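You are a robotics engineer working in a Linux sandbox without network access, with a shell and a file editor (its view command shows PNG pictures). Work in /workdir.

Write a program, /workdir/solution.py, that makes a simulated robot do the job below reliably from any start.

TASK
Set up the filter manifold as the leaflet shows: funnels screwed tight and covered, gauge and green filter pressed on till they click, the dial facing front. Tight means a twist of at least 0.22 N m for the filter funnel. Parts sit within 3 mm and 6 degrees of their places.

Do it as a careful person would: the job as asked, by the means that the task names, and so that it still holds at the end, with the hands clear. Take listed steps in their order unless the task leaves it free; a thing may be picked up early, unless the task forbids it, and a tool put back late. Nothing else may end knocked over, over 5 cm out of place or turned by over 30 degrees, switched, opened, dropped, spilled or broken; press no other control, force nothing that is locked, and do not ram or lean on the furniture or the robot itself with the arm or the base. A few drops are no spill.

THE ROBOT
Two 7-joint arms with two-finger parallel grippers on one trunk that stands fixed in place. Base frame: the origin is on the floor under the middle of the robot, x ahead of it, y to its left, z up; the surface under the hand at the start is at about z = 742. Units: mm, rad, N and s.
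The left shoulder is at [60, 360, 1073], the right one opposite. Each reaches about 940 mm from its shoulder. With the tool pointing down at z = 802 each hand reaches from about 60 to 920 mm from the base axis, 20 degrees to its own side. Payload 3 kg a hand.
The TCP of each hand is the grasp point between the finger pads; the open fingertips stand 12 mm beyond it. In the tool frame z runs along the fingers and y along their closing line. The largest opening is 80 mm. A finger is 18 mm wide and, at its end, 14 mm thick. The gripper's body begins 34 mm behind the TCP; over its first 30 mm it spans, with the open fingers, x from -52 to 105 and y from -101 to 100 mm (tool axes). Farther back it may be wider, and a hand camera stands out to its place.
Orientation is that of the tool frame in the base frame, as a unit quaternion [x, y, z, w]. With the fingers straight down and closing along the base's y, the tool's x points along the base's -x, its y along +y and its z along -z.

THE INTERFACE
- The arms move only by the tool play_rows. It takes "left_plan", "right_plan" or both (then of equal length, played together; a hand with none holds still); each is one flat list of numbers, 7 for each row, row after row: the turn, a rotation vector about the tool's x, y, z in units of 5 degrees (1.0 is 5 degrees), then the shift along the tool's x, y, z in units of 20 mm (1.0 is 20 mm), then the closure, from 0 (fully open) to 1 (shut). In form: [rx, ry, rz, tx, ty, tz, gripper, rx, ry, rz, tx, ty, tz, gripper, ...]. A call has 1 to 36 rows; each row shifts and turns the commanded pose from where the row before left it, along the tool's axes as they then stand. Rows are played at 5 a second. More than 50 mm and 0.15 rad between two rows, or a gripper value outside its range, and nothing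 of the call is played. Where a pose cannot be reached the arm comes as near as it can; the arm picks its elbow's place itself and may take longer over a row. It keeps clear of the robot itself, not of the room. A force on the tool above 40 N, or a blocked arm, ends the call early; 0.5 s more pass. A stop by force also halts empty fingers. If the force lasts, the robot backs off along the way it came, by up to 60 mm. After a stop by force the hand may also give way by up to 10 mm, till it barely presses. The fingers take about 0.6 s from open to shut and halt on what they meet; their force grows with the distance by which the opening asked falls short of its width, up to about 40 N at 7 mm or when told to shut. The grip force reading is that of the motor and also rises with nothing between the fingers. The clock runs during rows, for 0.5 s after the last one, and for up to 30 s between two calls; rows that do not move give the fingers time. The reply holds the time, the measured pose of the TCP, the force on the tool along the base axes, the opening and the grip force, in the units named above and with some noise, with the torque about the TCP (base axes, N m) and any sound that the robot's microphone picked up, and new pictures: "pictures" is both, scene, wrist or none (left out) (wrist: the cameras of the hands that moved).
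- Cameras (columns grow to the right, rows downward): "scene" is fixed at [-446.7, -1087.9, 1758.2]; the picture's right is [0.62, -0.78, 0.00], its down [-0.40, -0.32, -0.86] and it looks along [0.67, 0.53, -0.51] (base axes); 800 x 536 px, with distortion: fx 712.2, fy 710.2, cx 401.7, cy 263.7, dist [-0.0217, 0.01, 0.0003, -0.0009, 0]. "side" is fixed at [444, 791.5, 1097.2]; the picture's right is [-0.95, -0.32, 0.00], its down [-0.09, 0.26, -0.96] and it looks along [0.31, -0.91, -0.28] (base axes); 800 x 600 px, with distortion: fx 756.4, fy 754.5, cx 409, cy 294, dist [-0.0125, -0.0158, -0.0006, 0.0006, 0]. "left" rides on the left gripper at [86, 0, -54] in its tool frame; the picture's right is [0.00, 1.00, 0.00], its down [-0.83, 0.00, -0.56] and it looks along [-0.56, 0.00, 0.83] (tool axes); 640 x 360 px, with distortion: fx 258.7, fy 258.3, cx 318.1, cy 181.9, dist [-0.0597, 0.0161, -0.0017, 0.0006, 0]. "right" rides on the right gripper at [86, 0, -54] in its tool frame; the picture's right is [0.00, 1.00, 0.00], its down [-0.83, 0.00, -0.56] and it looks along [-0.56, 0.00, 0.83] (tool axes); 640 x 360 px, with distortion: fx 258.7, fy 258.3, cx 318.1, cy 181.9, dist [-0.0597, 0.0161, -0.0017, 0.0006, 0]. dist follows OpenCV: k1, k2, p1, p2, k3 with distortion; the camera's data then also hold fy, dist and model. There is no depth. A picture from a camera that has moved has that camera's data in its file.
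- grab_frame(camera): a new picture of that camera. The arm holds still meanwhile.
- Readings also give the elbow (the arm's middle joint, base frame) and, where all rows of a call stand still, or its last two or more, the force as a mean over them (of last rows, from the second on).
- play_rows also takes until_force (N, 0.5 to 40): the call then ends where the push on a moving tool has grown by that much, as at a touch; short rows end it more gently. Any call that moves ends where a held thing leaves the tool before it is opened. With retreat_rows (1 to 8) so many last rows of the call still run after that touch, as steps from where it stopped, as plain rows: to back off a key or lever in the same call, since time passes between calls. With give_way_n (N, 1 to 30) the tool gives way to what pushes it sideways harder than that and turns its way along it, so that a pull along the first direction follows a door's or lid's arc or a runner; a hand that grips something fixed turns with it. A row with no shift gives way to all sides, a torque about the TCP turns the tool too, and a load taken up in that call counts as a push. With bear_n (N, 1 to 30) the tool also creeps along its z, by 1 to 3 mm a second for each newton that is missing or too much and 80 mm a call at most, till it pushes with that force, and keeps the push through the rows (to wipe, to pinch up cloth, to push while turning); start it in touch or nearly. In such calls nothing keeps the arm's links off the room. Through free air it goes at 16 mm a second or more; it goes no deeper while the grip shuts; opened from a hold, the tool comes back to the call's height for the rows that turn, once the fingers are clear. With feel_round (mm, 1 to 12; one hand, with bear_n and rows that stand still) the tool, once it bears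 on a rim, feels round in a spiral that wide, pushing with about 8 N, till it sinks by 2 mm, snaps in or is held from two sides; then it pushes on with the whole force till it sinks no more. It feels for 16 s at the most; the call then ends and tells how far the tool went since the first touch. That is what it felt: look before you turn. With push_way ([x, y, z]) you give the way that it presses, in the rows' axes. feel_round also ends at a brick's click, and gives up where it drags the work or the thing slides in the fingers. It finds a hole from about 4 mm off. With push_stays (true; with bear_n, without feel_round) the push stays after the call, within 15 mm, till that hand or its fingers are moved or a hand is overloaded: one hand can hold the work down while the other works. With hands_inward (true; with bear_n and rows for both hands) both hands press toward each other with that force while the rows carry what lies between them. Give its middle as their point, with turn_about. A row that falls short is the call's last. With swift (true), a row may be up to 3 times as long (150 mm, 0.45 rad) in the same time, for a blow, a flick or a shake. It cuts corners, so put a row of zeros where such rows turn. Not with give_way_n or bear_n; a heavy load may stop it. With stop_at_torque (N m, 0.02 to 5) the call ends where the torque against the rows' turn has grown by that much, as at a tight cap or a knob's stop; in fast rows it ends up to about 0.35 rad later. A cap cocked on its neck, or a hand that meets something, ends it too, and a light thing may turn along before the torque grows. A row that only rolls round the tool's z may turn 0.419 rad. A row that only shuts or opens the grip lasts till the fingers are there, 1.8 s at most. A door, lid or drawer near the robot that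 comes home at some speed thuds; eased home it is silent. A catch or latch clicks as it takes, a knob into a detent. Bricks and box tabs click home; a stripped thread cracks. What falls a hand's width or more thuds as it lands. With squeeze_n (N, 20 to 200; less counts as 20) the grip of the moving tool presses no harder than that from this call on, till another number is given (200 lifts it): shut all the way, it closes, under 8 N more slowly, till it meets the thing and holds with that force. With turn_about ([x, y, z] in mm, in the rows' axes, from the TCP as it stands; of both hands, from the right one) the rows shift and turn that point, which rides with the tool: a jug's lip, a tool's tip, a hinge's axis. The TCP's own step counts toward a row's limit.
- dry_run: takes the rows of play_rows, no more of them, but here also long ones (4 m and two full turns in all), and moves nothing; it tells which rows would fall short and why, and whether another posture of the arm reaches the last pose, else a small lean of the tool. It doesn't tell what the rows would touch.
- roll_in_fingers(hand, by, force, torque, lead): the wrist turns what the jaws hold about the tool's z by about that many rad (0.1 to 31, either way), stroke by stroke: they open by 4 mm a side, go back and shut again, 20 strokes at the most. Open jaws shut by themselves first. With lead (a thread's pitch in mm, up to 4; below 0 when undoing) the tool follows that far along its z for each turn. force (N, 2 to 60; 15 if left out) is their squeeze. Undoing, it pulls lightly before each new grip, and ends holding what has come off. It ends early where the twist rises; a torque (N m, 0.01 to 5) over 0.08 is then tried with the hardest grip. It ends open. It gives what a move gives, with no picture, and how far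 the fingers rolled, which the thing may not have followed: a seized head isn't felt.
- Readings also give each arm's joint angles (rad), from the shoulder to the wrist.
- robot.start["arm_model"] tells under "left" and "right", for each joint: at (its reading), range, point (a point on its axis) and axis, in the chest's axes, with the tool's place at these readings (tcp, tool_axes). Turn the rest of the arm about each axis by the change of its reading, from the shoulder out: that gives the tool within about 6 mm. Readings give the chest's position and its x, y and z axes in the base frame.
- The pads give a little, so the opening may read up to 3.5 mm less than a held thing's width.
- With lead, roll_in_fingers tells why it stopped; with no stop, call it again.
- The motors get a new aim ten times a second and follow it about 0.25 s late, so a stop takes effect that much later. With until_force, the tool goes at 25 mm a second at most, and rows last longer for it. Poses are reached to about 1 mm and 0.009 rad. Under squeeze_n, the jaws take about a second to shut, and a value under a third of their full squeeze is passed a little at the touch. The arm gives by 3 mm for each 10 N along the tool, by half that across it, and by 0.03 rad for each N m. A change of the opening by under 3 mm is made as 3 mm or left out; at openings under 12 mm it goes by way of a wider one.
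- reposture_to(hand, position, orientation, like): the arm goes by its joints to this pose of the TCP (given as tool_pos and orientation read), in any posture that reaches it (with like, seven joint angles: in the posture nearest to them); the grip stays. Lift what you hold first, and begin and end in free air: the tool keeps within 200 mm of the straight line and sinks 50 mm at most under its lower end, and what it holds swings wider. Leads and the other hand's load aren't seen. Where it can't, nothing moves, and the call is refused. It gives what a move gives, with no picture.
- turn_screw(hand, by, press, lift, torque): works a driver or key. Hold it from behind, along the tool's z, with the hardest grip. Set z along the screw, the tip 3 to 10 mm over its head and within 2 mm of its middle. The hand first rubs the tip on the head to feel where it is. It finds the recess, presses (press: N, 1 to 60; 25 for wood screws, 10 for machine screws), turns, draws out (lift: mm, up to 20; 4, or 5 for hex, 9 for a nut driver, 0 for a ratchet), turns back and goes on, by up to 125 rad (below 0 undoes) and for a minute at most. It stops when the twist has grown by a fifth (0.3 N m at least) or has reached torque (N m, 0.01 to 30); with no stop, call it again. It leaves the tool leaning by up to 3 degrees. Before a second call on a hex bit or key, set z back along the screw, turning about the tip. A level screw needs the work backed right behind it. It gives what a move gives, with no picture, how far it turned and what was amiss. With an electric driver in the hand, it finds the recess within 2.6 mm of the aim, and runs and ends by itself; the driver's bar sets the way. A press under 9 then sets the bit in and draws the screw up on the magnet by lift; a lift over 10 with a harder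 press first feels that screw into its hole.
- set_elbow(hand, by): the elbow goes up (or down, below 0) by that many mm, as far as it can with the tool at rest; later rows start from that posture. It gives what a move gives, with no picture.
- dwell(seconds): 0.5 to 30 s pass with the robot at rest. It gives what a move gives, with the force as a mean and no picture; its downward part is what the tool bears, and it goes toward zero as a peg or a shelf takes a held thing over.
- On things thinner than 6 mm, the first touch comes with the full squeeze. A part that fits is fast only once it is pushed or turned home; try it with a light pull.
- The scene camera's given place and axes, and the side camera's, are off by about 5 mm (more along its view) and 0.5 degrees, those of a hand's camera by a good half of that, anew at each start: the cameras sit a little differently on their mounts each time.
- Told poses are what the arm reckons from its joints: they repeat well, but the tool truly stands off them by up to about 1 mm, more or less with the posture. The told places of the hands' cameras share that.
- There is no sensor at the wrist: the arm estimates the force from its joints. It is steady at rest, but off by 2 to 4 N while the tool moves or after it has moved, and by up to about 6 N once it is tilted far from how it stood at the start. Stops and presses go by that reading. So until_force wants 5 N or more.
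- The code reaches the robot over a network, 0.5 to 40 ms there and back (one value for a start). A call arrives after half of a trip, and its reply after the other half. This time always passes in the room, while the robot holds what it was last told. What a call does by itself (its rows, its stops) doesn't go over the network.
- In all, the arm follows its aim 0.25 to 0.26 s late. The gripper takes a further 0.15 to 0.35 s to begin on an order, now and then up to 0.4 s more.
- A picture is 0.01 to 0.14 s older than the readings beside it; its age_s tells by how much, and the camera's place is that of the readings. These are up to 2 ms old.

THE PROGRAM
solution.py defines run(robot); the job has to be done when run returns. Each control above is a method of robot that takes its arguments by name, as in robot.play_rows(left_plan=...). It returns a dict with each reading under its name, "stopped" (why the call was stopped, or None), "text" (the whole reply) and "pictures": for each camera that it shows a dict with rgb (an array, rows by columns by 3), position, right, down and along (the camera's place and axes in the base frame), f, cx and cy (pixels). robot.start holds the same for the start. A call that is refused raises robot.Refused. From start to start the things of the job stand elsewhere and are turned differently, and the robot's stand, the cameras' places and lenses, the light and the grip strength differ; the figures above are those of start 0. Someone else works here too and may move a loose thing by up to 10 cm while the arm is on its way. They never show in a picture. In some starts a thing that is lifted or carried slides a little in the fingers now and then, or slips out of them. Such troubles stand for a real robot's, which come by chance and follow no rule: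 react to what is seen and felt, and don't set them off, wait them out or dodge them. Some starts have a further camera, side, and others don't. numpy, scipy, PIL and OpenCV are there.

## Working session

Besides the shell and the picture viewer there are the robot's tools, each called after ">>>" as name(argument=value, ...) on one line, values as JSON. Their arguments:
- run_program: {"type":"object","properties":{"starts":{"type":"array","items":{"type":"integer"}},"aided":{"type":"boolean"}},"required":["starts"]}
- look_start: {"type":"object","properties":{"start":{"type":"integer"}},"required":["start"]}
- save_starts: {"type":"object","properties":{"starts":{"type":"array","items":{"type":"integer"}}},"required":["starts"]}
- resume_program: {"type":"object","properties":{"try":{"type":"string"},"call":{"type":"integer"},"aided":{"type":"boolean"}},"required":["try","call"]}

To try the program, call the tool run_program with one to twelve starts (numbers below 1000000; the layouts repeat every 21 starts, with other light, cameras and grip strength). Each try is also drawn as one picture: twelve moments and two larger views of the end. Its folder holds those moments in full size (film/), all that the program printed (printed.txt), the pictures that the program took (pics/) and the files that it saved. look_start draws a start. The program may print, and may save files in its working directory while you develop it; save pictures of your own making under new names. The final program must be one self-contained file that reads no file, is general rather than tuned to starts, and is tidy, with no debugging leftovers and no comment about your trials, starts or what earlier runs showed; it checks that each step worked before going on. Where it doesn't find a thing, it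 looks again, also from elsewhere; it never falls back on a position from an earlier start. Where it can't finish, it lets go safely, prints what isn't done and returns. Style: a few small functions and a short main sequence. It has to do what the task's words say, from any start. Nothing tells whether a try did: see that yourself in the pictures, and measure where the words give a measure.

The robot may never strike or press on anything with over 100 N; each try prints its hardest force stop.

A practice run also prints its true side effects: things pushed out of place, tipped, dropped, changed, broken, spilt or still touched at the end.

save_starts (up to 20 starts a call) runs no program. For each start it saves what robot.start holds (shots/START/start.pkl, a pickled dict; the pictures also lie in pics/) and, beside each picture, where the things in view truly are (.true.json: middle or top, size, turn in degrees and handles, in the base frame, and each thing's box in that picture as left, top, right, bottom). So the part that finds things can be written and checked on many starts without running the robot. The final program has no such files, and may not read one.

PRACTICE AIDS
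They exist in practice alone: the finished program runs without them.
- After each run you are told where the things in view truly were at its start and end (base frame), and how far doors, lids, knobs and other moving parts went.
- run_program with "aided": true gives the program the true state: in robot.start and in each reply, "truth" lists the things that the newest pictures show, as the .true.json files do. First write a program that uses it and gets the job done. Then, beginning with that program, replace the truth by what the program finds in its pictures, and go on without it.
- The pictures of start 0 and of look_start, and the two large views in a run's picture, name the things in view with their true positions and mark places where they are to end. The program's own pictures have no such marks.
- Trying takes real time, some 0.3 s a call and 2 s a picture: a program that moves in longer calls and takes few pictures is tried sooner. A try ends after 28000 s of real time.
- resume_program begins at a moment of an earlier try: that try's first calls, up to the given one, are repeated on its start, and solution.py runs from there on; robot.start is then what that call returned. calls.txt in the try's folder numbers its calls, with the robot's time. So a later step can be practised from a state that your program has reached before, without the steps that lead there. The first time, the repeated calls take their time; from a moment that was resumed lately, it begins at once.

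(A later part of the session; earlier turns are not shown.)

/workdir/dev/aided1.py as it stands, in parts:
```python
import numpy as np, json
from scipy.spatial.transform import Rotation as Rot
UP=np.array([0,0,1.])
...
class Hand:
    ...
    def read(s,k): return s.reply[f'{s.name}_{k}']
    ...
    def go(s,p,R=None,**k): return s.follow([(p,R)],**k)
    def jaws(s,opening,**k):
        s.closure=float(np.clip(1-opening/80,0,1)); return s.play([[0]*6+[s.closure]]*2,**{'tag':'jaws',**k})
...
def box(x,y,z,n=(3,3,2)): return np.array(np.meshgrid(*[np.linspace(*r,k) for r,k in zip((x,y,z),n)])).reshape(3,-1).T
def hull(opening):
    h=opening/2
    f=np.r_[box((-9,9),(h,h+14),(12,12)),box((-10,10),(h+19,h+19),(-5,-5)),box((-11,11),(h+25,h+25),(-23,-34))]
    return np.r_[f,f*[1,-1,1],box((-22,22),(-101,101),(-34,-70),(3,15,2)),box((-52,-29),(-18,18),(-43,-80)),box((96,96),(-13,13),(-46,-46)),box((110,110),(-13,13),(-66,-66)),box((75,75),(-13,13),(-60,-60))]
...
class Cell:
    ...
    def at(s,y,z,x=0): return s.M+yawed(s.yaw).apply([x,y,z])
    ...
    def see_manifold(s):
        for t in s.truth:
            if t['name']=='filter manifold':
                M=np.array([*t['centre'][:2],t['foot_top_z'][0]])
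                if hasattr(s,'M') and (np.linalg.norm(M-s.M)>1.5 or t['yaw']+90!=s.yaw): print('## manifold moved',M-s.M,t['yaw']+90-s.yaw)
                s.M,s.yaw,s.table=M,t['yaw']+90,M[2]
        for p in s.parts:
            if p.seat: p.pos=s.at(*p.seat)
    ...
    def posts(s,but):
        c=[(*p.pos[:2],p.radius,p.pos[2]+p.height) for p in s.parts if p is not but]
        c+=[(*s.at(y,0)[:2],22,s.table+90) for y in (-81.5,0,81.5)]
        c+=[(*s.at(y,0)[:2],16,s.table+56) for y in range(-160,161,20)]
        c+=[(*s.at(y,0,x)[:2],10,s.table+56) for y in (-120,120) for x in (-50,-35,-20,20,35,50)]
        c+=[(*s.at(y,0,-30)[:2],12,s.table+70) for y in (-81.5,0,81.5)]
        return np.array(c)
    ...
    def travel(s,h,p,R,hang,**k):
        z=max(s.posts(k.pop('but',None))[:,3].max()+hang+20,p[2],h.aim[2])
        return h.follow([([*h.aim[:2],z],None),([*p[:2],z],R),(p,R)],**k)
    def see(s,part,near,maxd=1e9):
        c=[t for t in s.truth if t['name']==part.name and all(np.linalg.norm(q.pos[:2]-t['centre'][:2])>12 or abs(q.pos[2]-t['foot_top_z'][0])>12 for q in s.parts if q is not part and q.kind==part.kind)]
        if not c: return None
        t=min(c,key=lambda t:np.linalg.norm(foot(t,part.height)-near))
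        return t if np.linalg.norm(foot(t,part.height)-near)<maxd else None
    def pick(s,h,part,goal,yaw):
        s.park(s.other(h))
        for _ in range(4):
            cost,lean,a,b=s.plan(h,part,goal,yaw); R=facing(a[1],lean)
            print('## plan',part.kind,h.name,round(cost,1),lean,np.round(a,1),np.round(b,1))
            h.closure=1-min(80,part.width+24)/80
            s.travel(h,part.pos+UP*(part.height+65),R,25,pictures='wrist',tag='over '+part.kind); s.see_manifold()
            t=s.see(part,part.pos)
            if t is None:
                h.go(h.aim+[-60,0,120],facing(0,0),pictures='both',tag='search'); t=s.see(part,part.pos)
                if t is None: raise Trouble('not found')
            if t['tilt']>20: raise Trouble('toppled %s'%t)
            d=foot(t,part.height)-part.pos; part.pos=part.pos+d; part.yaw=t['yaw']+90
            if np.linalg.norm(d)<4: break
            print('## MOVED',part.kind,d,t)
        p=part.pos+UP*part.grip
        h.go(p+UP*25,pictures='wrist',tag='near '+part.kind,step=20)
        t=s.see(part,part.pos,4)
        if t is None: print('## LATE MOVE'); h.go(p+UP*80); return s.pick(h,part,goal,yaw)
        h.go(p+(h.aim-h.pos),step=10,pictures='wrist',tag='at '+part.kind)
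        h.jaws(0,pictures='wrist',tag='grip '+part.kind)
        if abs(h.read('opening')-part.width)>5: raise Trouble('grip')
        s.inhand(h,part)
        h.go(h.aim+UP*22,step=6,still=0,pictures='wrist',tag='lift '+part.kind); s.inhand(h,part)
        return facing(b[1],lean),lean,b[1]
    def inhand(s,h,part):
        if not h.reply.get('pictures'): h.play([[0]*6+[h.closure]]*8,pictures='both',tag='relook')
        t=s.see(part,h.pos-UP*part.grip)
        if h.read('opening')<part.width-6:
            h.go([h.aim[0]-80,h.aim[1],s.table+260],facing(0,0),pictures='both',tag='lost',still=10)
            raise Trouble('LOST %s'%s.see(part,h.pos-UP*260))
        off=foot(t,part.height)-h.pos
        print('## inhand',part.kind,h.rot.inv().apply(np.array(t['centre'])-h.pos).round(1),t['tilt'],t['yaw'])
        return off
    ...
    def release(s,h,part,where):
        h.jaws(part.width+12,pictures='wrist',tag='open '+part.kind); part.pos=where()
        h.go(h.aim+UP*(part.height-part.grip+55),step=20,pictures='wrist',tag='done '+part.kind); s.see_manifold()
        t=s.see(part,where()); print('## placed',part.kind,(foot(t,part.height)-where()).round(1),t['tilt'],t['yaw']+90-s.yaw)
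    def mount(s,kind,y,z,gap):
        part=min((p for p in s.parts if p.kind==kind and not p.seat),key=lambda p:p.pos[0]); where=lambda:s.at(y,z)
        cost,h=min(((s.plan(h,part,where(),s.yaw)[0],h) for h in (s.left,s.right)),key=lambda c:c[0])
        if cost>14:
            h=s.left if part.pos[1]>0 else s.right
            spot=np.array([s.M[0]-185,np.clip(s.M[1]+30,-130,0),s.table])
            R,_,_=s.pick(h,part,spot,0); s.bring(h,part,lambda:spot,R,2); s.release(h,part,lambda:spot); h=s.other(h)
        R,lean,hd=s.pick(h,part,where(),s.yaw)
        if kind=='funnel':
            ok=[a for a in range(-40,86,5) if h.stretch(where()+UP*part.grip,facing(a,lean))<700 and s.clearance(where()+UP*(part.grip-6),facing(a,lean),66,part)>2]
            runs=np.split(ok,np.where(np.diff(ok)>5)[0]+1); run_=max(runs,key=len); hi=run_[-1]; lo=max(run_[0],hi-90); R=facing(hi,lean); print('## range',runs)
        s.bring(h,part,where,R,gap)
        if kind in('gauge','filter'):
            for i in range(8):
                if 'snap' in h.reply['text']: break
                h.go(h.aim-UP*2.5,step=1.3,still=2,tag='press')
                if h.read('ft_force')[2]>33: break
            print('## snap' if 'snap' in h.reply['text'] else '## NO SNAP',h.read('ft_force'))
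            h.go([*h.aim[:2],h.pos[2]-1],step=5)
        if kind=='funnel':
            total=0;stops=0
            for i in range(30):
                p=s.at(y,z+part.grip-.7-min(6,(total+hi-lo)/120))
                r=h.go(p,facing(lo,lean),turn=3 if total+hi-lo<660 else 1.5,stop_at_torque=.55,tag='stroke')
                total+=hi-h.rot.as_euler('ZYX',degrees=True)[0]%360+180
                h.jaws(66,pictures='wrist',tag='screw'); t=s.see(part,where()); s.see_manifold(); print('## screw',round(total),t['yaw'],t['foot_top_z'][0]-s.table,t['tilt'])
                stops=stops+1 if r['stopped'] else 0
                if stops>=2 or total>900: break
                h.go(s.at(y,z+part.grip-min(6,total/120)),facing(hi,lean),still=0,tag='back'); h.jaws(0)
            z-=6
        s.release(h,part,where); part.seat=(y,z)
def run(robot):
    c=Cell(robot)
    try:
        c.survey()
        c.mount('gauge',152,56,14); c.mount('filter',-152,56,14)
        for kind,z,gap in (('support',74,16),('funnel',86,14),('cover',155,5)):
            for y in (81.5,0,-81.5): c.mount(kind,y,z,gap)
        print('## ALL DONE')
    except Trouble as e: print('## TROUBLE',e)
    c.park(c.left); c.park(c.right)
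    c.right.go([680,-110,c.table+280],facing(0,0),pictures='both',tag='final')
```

```bash
cd /workdir; cut -c1-215 runs/012_start8/printed.txt | sed 's/stopped in row/S/; s/the force on the tool changed.*//' | sed -n '1,75p'; grep '##' runs/012_start8/printed.txt | tail -32
```

```text
1 park r t 2.0 [ 519.6 -429.9 1042.3] d [-0.4  0.1  0.3] [ 0.  -0.1  0. ] F [-1.2, 0.0, 1.3] T [0.08, -0.06, -0.03] o 80.0 0.1 
2 survey l t 3.3 [ 680.4  230.3 1020.9] d [ 0.4  0.3 -1.1] [-0.1  0.3  0. ] F [-2.1, -0.9, 0.9] T [-0.05, -0.16, 0.0] o 80.0 0.1 
3 park l t 5.6 [ 519.7  430.1 1042.1] d [-0.3  0.1  0.1] [0.1 0.  0. ] F [-0.1, 1.4, 3.2] T [-0.14, -0.13, -0.01] o 80.0 0.2 
4 survey r t 7.2 [ 680.  -429.6 1021.5] d [-0.   0.4 -0.5] [ 0.1  0.1 -0.1] F [-1.8, -0.2, 0.9] T [-0.08, -0.14, -0.09] o 80.0 0.0 
5 survey r t 9.3 [ 679.6 -109.5 1021.8] d [-0.4  0.5 -0.2] [0.  0.1 0. ] F [-0.8, -0.7, 0.4] T [0.15, 0.0, -0.12] o 80.0 0.2 
## found 11 [824. -86. 740.] 2.0
6 park r t 12.1 [ 520.3 -430.1 1039.4] d [ 0.3 -0.1 -0.6] [ 0.2  0.2 -0.2] F [-1.9, -1.5, -0.2] T [0.16, -0.04, -0.07] o 80.0 0.1 
## plan gauge left 8.0 15 [2.000e-01 0.000e+00 3.720e+01 5.245e+02] [  7.9   2.    5.7 681.2]
7 over gauge l t 16.0 [687.3 187.3 875.3] d [ 0.3  0.3 -0.5] [ 0.1 -0.1  0.1] F [-1.4, 0.4, 3.3] T [-0.01, 0.01, -0.03] o 67.9 0.1 
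8 near gauge l t 17.5 [687.4 187.2 813.5] d [ 0.4  0.2 -0.3] [ 0.1 -0.2  0.1] F [-0.7, 1.1, 3.9] T [-0.1, 0.02, -0.12] o 67.9 0.0 
9 at gauge l t 18.8 [687.1 186.9 789.3] d [0.5 0.1 0.1] [ 0.1 -0.1  0.1] F [-0.4, 1.0, 3.2] T [-0.14, 0.05, 0.0] o 67.9 0.2 
10 grip gauge l t 20.7 [687.1 187.1 789.4] d [0.5 0.3 0.2] [ 0.1 -0.1  0.1] F [-0.21, 1.25, 3.29] T [-0.13, 0.09, 0.0] o 42.9 40.1 
## inhand gauge [ 3.3 -0.1 11.9] 1 -90.0
11 lift gauge l t 22.0 [687.2 187.7 811.5] d [0.6 0.9 0.3] [ 0.1 -0.1  0.1] F [-1.7, 1.6, -0.5] T [-0.27, -0.2, 0.0] o 42.9 39.6 
## inhand gauge [ 3.4  0.3 12. ] 1 -90.0
12 above gauge l t 24.7 [819.3  66.5 890.2] d [0.6 0.6 0.2] [ 0.2 -0.2  0.1] F [-0.8, 2.6, 1.6] T [-0.27, -0.03, -0.12] o 42.9 39.8 
## inhand gauge [ 3.5  0.5 11.7] 1 -88.0
13 hover gauge l t 26.3 [819.4  65.3 868.1] d [1.  0.5 0.6] [ 0.2 -0.2  0.1] F [0.0, 1.5, 2.7] T [-0.21, 0.0, -0.05] o 42.9 39.8 
## inhand gauge [ 3.6 -0.3 11.6] 1 -88.0
14 hover gauge l t 27.4 [818.6  65.8 858.9] d [ 0.5  0.1 -0.1] [ 0.2 -0.2  0.1] F [-1.2, 0.5, 2.9] T [-0.1, -0.01, 0.03] o 42.9 40.2 
## inhand gauge [ 3.7  0.2 11.3] 1 -88.0
15 touch gauge l t 31.0 [819.7  66.  842.6] d [0.9 0.4 4.8] [ 0.2 -0.2  0.1] F [-0.6, 0.8, 3.6] T [-0.08, 0.0, 0.03] o 42.9 40.1 ["S 15 (left hand): 
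## inhand gauge [ 3.7 -0.  11. ] 1 -88.0
## touch gauge [0.3 0.1 1.2]
16 press l t 32.3 [819.8  66.  842.5] d [0.1 0.  2.4] [ 0.1  0.  -0.1] F [-1.02, 1.09, 6.28] T [-0.04, 0.05, 0.02] o 42.9 39.8 
17 press l t 33.7 [819.9  65.9 842.4] d [ 0.2 -0.1  4.8] [ 0.1  0.  -0.1] F [-3.06, 1.96, 10.76] T [0.01, 0.12, 0.02] o 42.9 39.4 
18 press l t 35.0 [820.   66.  842.3] d [0.3 0.  7.2] [ 0.2  0.  -0.1] F [-4.28, 2.55, 13.7] T [0.05, 0.17, 0.03] o 42.9 39.9 
19 press l t 36.3 [820.1  66.1 842.2] d [0.4 0.1 9.6] [ 0.  -0.2 -0.1] F [-3.96, 3.09, 16.75] T [-0.02, 0.19, 0.04] o 42.9 39.7 
20 press l t 37.6 [819.7  65.9 841.3] d [ 0.  -0.1 11.2] [ 0.4 -0.4 -0.2] F [-8.04, 3.64, 18.35] T [0.27, 0.3, 0.01] o 42.9 39.7 ['heard: snap']
## snap [-9.7, 3.9, 19.4]
21  l t 38.9 [819.7  66.  841.3] d [0. 0. 1.] [ 0.4 -0.3 -0.2] F [-0.6, 0.3, 3.9] T [0.13, 0.03, 0.06] o 42.9 40.2 
22 open gauge l t 40.0 [819.8  66.1 840. ] d [ 0.1  0.1 -0.3] [-0.2 -0.  -0.1] F [0.45, 0.3, 2.82] T [-0.01, 0.18, 0.03] o 56.2 0.0 
23 done gauge l t 41.6 [819.4  66.2 917.1] d [-0.3  0.2 -0.2] [-0.2 -0.  -0.3] F [0.0, 0.7, 2.5] T [-0.11, 0.06, 0.02] o 56.2 0.1 
## placed gauge [ 0.3  0.1 -0.2] 0 0.0
## plan filter left 0.4 10 [ 4.000e-01 -2.500e+01  1.480e+01  6.645e+02] [  0.  -20.   33.6 603.2]
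24 over filter l t 45.0 [816.9 187.7 857.2] d [-0.1  0.7  0.2] [-0.   0.   0.1] F [0.1, 1.0, 2.0] T [-0.23, 0.09, -0.01] o 74.1 0.1 
25 near filter l t 46.5 [816.9 187.6 794.3] d [-0.1  0.6 -0.7] [-0.   0.   0.1] F [-0.8, 0.2, 2.8] T [-0.01, 0.05, -0.04] o 74.1 0.0 
26 at filter l t 47.9 [816.6 186.5 770.6] d [-0.5  0.1 -0.1] [-0.   0.   0.1] F [-0.7, 0.3, 2.7] T [-0.03, -0.01, -0.03] o 74.1 0.0 
27 grip filter l t 49.7 [816.6 186.5 770.5] d [-0.5  0.1 -0.2] [-0.   0.   0.1] F [-1.05, 0.5, 2.85] T [-0.07, -0.04, 0.0] o 48.8 40.2 
## inhand filter [0.3 0.6 2.5] 0 -90.0
28 lift filter l t 51.0 [816.6 186.8 792.1] d [-0.5  0.4 -0.6] [-0.   0.   0.1] F [0.7, -0.1, 0.1] T [-0.04, 0.0, -0.06] o 48.8 40.1 
## inhand filter [0.3 0.4 3.1] 0 -90.0
29 above filter l t 55.6 [638.3 -55.4 803.3] d [-0.7  0.6  0.3] [-0.1 -0.  -0.1] F [-0.3, -0.1, 1.6] T [-0.07, -0.01, -0.04] o 48.0 38.4 
## inhand filter [0.1 0.6 3.3] 1 -77.0
30 hover filter l t 57.1 [638.6 -56.5 781.4] d [-0.4  0.5  0.4] [-0.1 -0.  -0.1] F [-1.5, 0.9, 5.3] T [-0.07, -0.05, -0.07] o 48.0 38.1 
## inhand filter [0.4 0.6 3.4] 1 -77.0
31 hover filter l t 58.2 [638.7 -56.7 773.4] d [-0.3  0.3  0.7] [-0.1 -0.  -0.1] F [-0.5, 1.0, 4.5] T [-0.05, 0.09, -0.06] o 48.0 37.9 
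## inhand filter [ 0.2 -0.2  3.4] 1 -77.0
32 touch filter l t 60.4 [638.7 -56.4 767.1] d [-0.3 -0.4  4.4] [-0.1 -0.1 -0.1] F [0.0, 1.0, 9.4] T [0.08, 0.09, -0.08] o 48.0 37.7 
## inhand filter [0.4 0.5 3.1] 1 -77.0
## touch filter [0. 0. 0.]
33 open filter l t 62.1 [638.5 -56.4 767. ] d [-0.5 -0.4  4.3] [-0.1 -0.  -0.1] F [0.19, 0.48, 3.06] T [0.05, 0.02, -0.09] o 62.0 0.1 
34 done filter l t 63.7 [638.5 -55.7 840.4] d [-0.5  0.3  0.7] [-0.1 -0.  -0.1] F [-0.9, 0.6, 1.5] T [-0.01, -0.13, 0.01] o 62.0 0.2 
## placed filter [0. 0. 0.] 0 11.0
35 park l t 67.3 [ 520.3  431.2 1040. ] d [ 0.3  1.2 -0. ] [-0.3  0.1  0.1] F [-0.6, -0.4, 1.3] T [0.03, -0.08, 0.08] o 62.0 0.0 
## plan filter right 0.6 10 [  0.   15.   33.6 545.1] [6.000e-01 3.500e+01 8.400e+00 6.626e+02]
36 over filter r t 72.5 [640.3 -55.7 853.6] d [1.3 0.3 0.6] [ 0.1  0.2 -0.1] F [1.0, -0.3, 1.9] T [-0.03, 0.06, -0.05] o 74.1 0.1 
37 near filter r t 74.1 [639.6 -55.3 791.4] d [0.6 0.7 0.4] [ 0.1  0.2 -0.1] F [0.1, -0.5, -0.5] T [0.03, -0.08, 0.04] o 74.1 0.1 
38 at filter r t 75.4 [638.6 -55.8 765.7] d [0.2 0.9 0.1] [-0.1  0.2 -0.1] F [-0.5, -0.6, 0.3] T [0.12, 0.01, 0.01] o 74.1 0.1 
39 grip filter r t 77.5 [638.6 -55.8 765.9] d [0.2 0.9 0.3] [-0.1  0.2 -0.1] F [-0.5, -0.59, 0.36] T [0.11, 0.01, 0.0] o 48.8 40.1 
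## inhand filter [ 0.2 -1.3  1.9] 0 -77.0
40 lift filter r t 78.8 [639.4 -56.  787.4] d [ 1.   0.7 -0.2] [-0.1  0.3 -0.1] F [-0.3, 0.2, -1.3] T [-0.04, 0.01, -0.13] o 48.8 39.7 
## inhand filter [ 0.1 -1.1  2.4] 0 -77.0
41 above filter r t 82.7 [ 829.8 -238.   869.7] d [ 0.5 -0.1 -1.3] [ 0.1  0.2 -0.2] F [0.8, -0.1, -0.5] T [0.03, 0.09, -0.05] o 48.8 39.6 
## inhand filter [ 0.3 -0.1  2.7] 0 -57.0
42 hover filter r t 84.3 [ 829.1 -237.6  849.3] d [ 0.5  0.2 -0.7] [ 0.1  0.2 -0.2] F [-0.4, 0.2, 0.3] T [-0.06, -0.06, 0.12] o 48.8 40.2 
## inhand filter [-0.1 -0.8  2.4] 0 -57.0
43 hover filter r t 85.4 [ 828.7 -237.3  839.9] d [ 0.8  0.4 -1.1] [ 0.1  0.2 -0.2] F [-0.8, -1.9, 1.1] T [0.14, -0.04, 0.01] o 48.8 39.6 
## inhand filter [ 0.5 -0.8  1.8] 0 -57.0
44 touch filter r t 87.9 [ 828.4 -237.4  832.8] d [ 0.2  0.2 13.8] [ 0.1  0.2 -0.2] F [-1.7, 0.7, -0.7] T [-0.19, -0.01, -0.08] o 48.8 40.1 ["S 10 (right hand): 
## inhand filter [ 0.2 -0.8  1.8] 0 -57.0
## touch filter [-0.3 -0.1 10.7]
45 press r t 89.2 [ 828.5 -237.3  830.7] d [0.1 0.1 0.4] [0. 0. 0.] F [-0.03, -0.41, 2.26] T [-0.06, 0.13, -0.01] o 48.8 40.2 
46 press r t 90.5 [ 828.5 -237.5  828.3] d [ 0.1 -0.1  0.5] [0. 0. 0.] F [-0.3, 0.28, 0.51] T [-0.1, -0.01, -0.05] o 48.8 40.6 
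47 press r t 91.8 [ 828.5 -237.6  825.9] d [ 0.1 -0.2  0.6] [0. 0. 0.] F [-1.76, -0.79, 1.09] T [0.02, -0.13, -0.13] o 48.8 40.4 
## plan filter right 0.6 10 [  0.   15.   33.6 545.1] [6.000e-01 3.500e+01 8.400e+00 6.626e+02]
## inhand filter [ 0.2 -1.3  1.9] 0 -77.0
## inhand filter [ 0.1 -1.1  2.4] 0 -77.0
## inhand filter [ 0.3 -0.1  2.7] 0 -57.0
## inhand filter [-0.1 -0.8  2.4] 0 -57.0
## inhand filter [ 0.5 -0.8  1.8] 0 -57.0
## inhand filter [ 0.2 -0.8  1.8] 0 -57.0
## touch filter [-0.3 -0.1 10.7]
## NO SNAP [-9.2, -1.4, 14.2]
## placed filter [-1.3 -0.1  1. ] 0 30.0
## plan support left 0.1 10 [  0.   -5.   39.6 485.6] [  0.  -20.   34.6 603.1]
## inhand support [ 2.7  0.  13.9] 0 -90.0
## inhand support [ 2.4  0.2 13.6] 0 -90.0
## inhand support [ 2.6  0.2 14.2] 0 -105.0
## inhand support [ 2.1  0.3 13.9] 0 -105.0
## inhand support [ 2.9  0.1 13.8] 0 -105.0
## inhand support [ 2.   0.2 14. ] 0 -105.0
## touch support [ 1. -1.  0.]
## placed support [ 1. -1.  0.] 0 -17.0
## plan support right 17.5 25 [  2.7  15.    7.1 512.3] [  8.8  30.    5.2 678. ]
## inhand support [ 6.4 -0.6 12.4] 0 -105.0
## inhand support [ 6.1 -0.9 12.4] 0 -105.0
## inhand support [ 7.1 -0.6 12.3] 0 -90.0
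## inhand support [ 6.8 -0.9 12.8] 0 -90.0
## inhand support [ 6.8 -0.3 12.6] 0 -90.0
## inhand support [ 6.9 -0.6 12.7] 0 -90.0
## touch support [-0.2  0.5  4. ]
## placed support [-0.2  0.5  0. ] 0 -2.0
## plan support left 0.1 10 [  0.   -5.   39.6 582.7] [  0.  -20.   34.6 603.1]
## inhand support [ 2.1 -0.1 13.8] 0 -90.0
## inhand support [ 2.5 -0.2 13.3] 0 -90.0
## TROUBLE LOST {'name': 'membrane support', 'centre': [536.0, -27.0, 753.0], 'size': [40.0, 40.0, 26.0], 'yaw': -88.0, 'tilt': 49, 'foot_top_z': [726.0, 780.0]}
```

View /workdir/runs/012_start8/film.png

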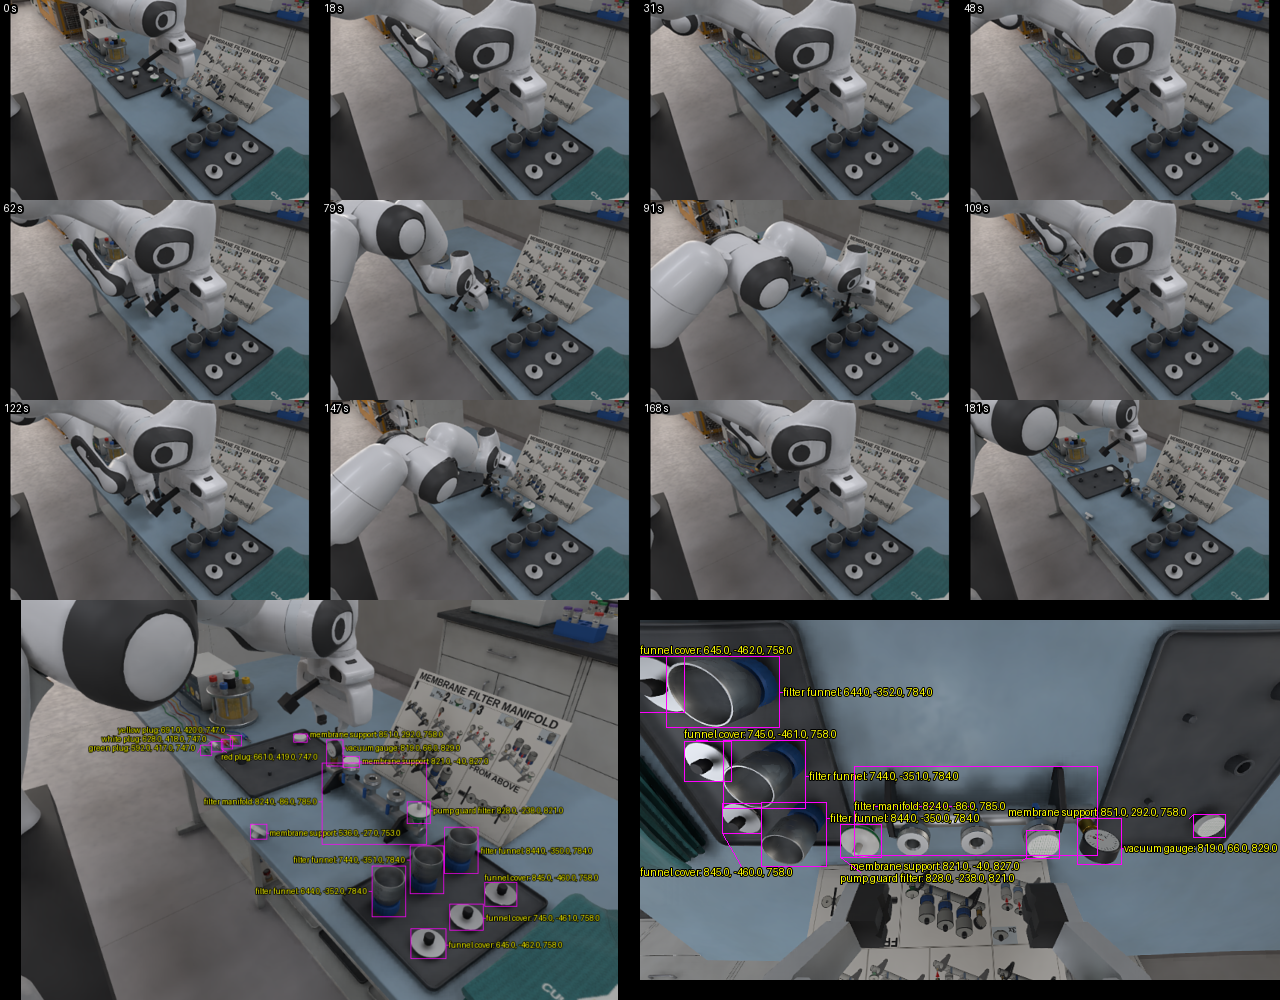

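```bash
cd /workdir && python3 - <<'E'
s=open('dev/aided1.py').read()
s=s.replace("""        z=max(s.posts(k.pop('but',None))[:,3].max()+hang+20,p[2],h.aim[2])
        return""","""        but=k.pop('but',None); z=max(p[2],h.aim[2]); c=s.posts(but); w=(h.aim_rot.inv()*R).as_rotvec(); pts=hull(80)
        for f in np.linspace(0,1,30):
            o=h.aim+(p-h.aim)*f; q=(h.aim_rot*Rot.from_rotvec(w*f)).apply(pts)
            if but: q=np.r_[q,box((-but.radius,but.radius),(-but.radius,but.radius),(-hang,-hang))]
            near=np.linalg.norm(q[:,None,:2]+o[:2]-c[:,:2],axis=2)-c[:,2]<15
            if near.any(): z=max(z,(c[:,3]-q[:,None,2])[near].max()+15)
        return""")
s=s.replace("""            for i in range(8):
                if 'snap' in h.reply['text']: break
                h.go(h.aim-UP*2.5,step=1.3,still=2,tag='press')""","""            F0=np.array(h.read('ft_force'))
            for i in range(16):
                if 'snap' in h.reply['text']: break
                h.go(h.aim-UP*3+.2*(h.read('ft_force')-F0)*[1,1,0],step=1.5,still=2,tag='press')""")
s=s.replace("""        c.mount('gauge',152,56,14); c.mount('filter',-152,56,14)
        for kind,z,gap in (('support',74,16),('funnel',86,14),('cover',155,5)):
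            for y in (81.5,0,-81.5): c.mount(kind,y,z,gap)""","""        for job in [('gauge',152,56,14),('filter',-152,56,14)]+[(kind,y,z,gap) for kind,z,gap in (('support',74,16),('funnel',86,14),('cover',155,5)) for y in (81.5,0,-81.5)]:
            if job[0]=='cover' and not any(p.kind=='funnel' and p.seat and p.seat[0]==job[1] for p in c.parts): continue
            try: c.mount(*job)
            except Trouble as e: print('## TROUBLE',e); c.parts.remove(c.now)""")
s=s.replace("where=lambda:s.at(y,z)\n","where=lambda:s.at(y,z); s.now=part\n")
s=s.replace("h.jaws(66,pictures='wrist',tag='screw'); t=s.see(part,where()); s.see_manifold(); print('## screw',round(total),t['yaw'],t['foot_top_z'][0]-s.table,t['tilt'])",
"""h.jaws(66,pictures='wrist' if r['stopped'] or i in(0,4) else 'none',tag='screw'); t=s.see(part,where()); s.see_manifold(); print('## screw',round(total),t['yaw'],t['foot_top_z'][0]-s.table,t['tilt'],bool(r['stopped']))""")
s=s.replace("total+=hi-h.rot.as_euler('ZYX',degrees=True)[0]%360+180","ey=h.rot.apply([0,1,0]); total+=hi-np.degrees(np.arctan2(-ey[0],ey[1]))")
s=s.replace("step=10,pictures='wrist',tag='at '+part.kind","step=10,tag='at '+part.kind")
s=s.replace("h.go(h.aim+UP*22,step=6,still=0,pictures='wrist',tag='lift '+part.kind); s.inhand(h,part)","h.go(h.aim+UP*22,step=6,still=0,tag='lift '+part.kind)\n        if h.reply['stopped']: s.inhand(h,part)")
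s=s.replace("h.jaws(part.width+12,pictures='wrist',tag='open '+part.kind)","h.jaws(part.width+12,tag='open '+part.kind)")
s=s.replace("pictures='both',tag='lost'","pictures='wrist',tag='lost'")
s=s.replace("import numpy as np, json","import numpy as np, json\nnp.set_printoptions(suppress=True)")
open('dev/aided1.py','w').write(s)
E
cp dev/aided1.py solution.py
```

```text
(no output)
```

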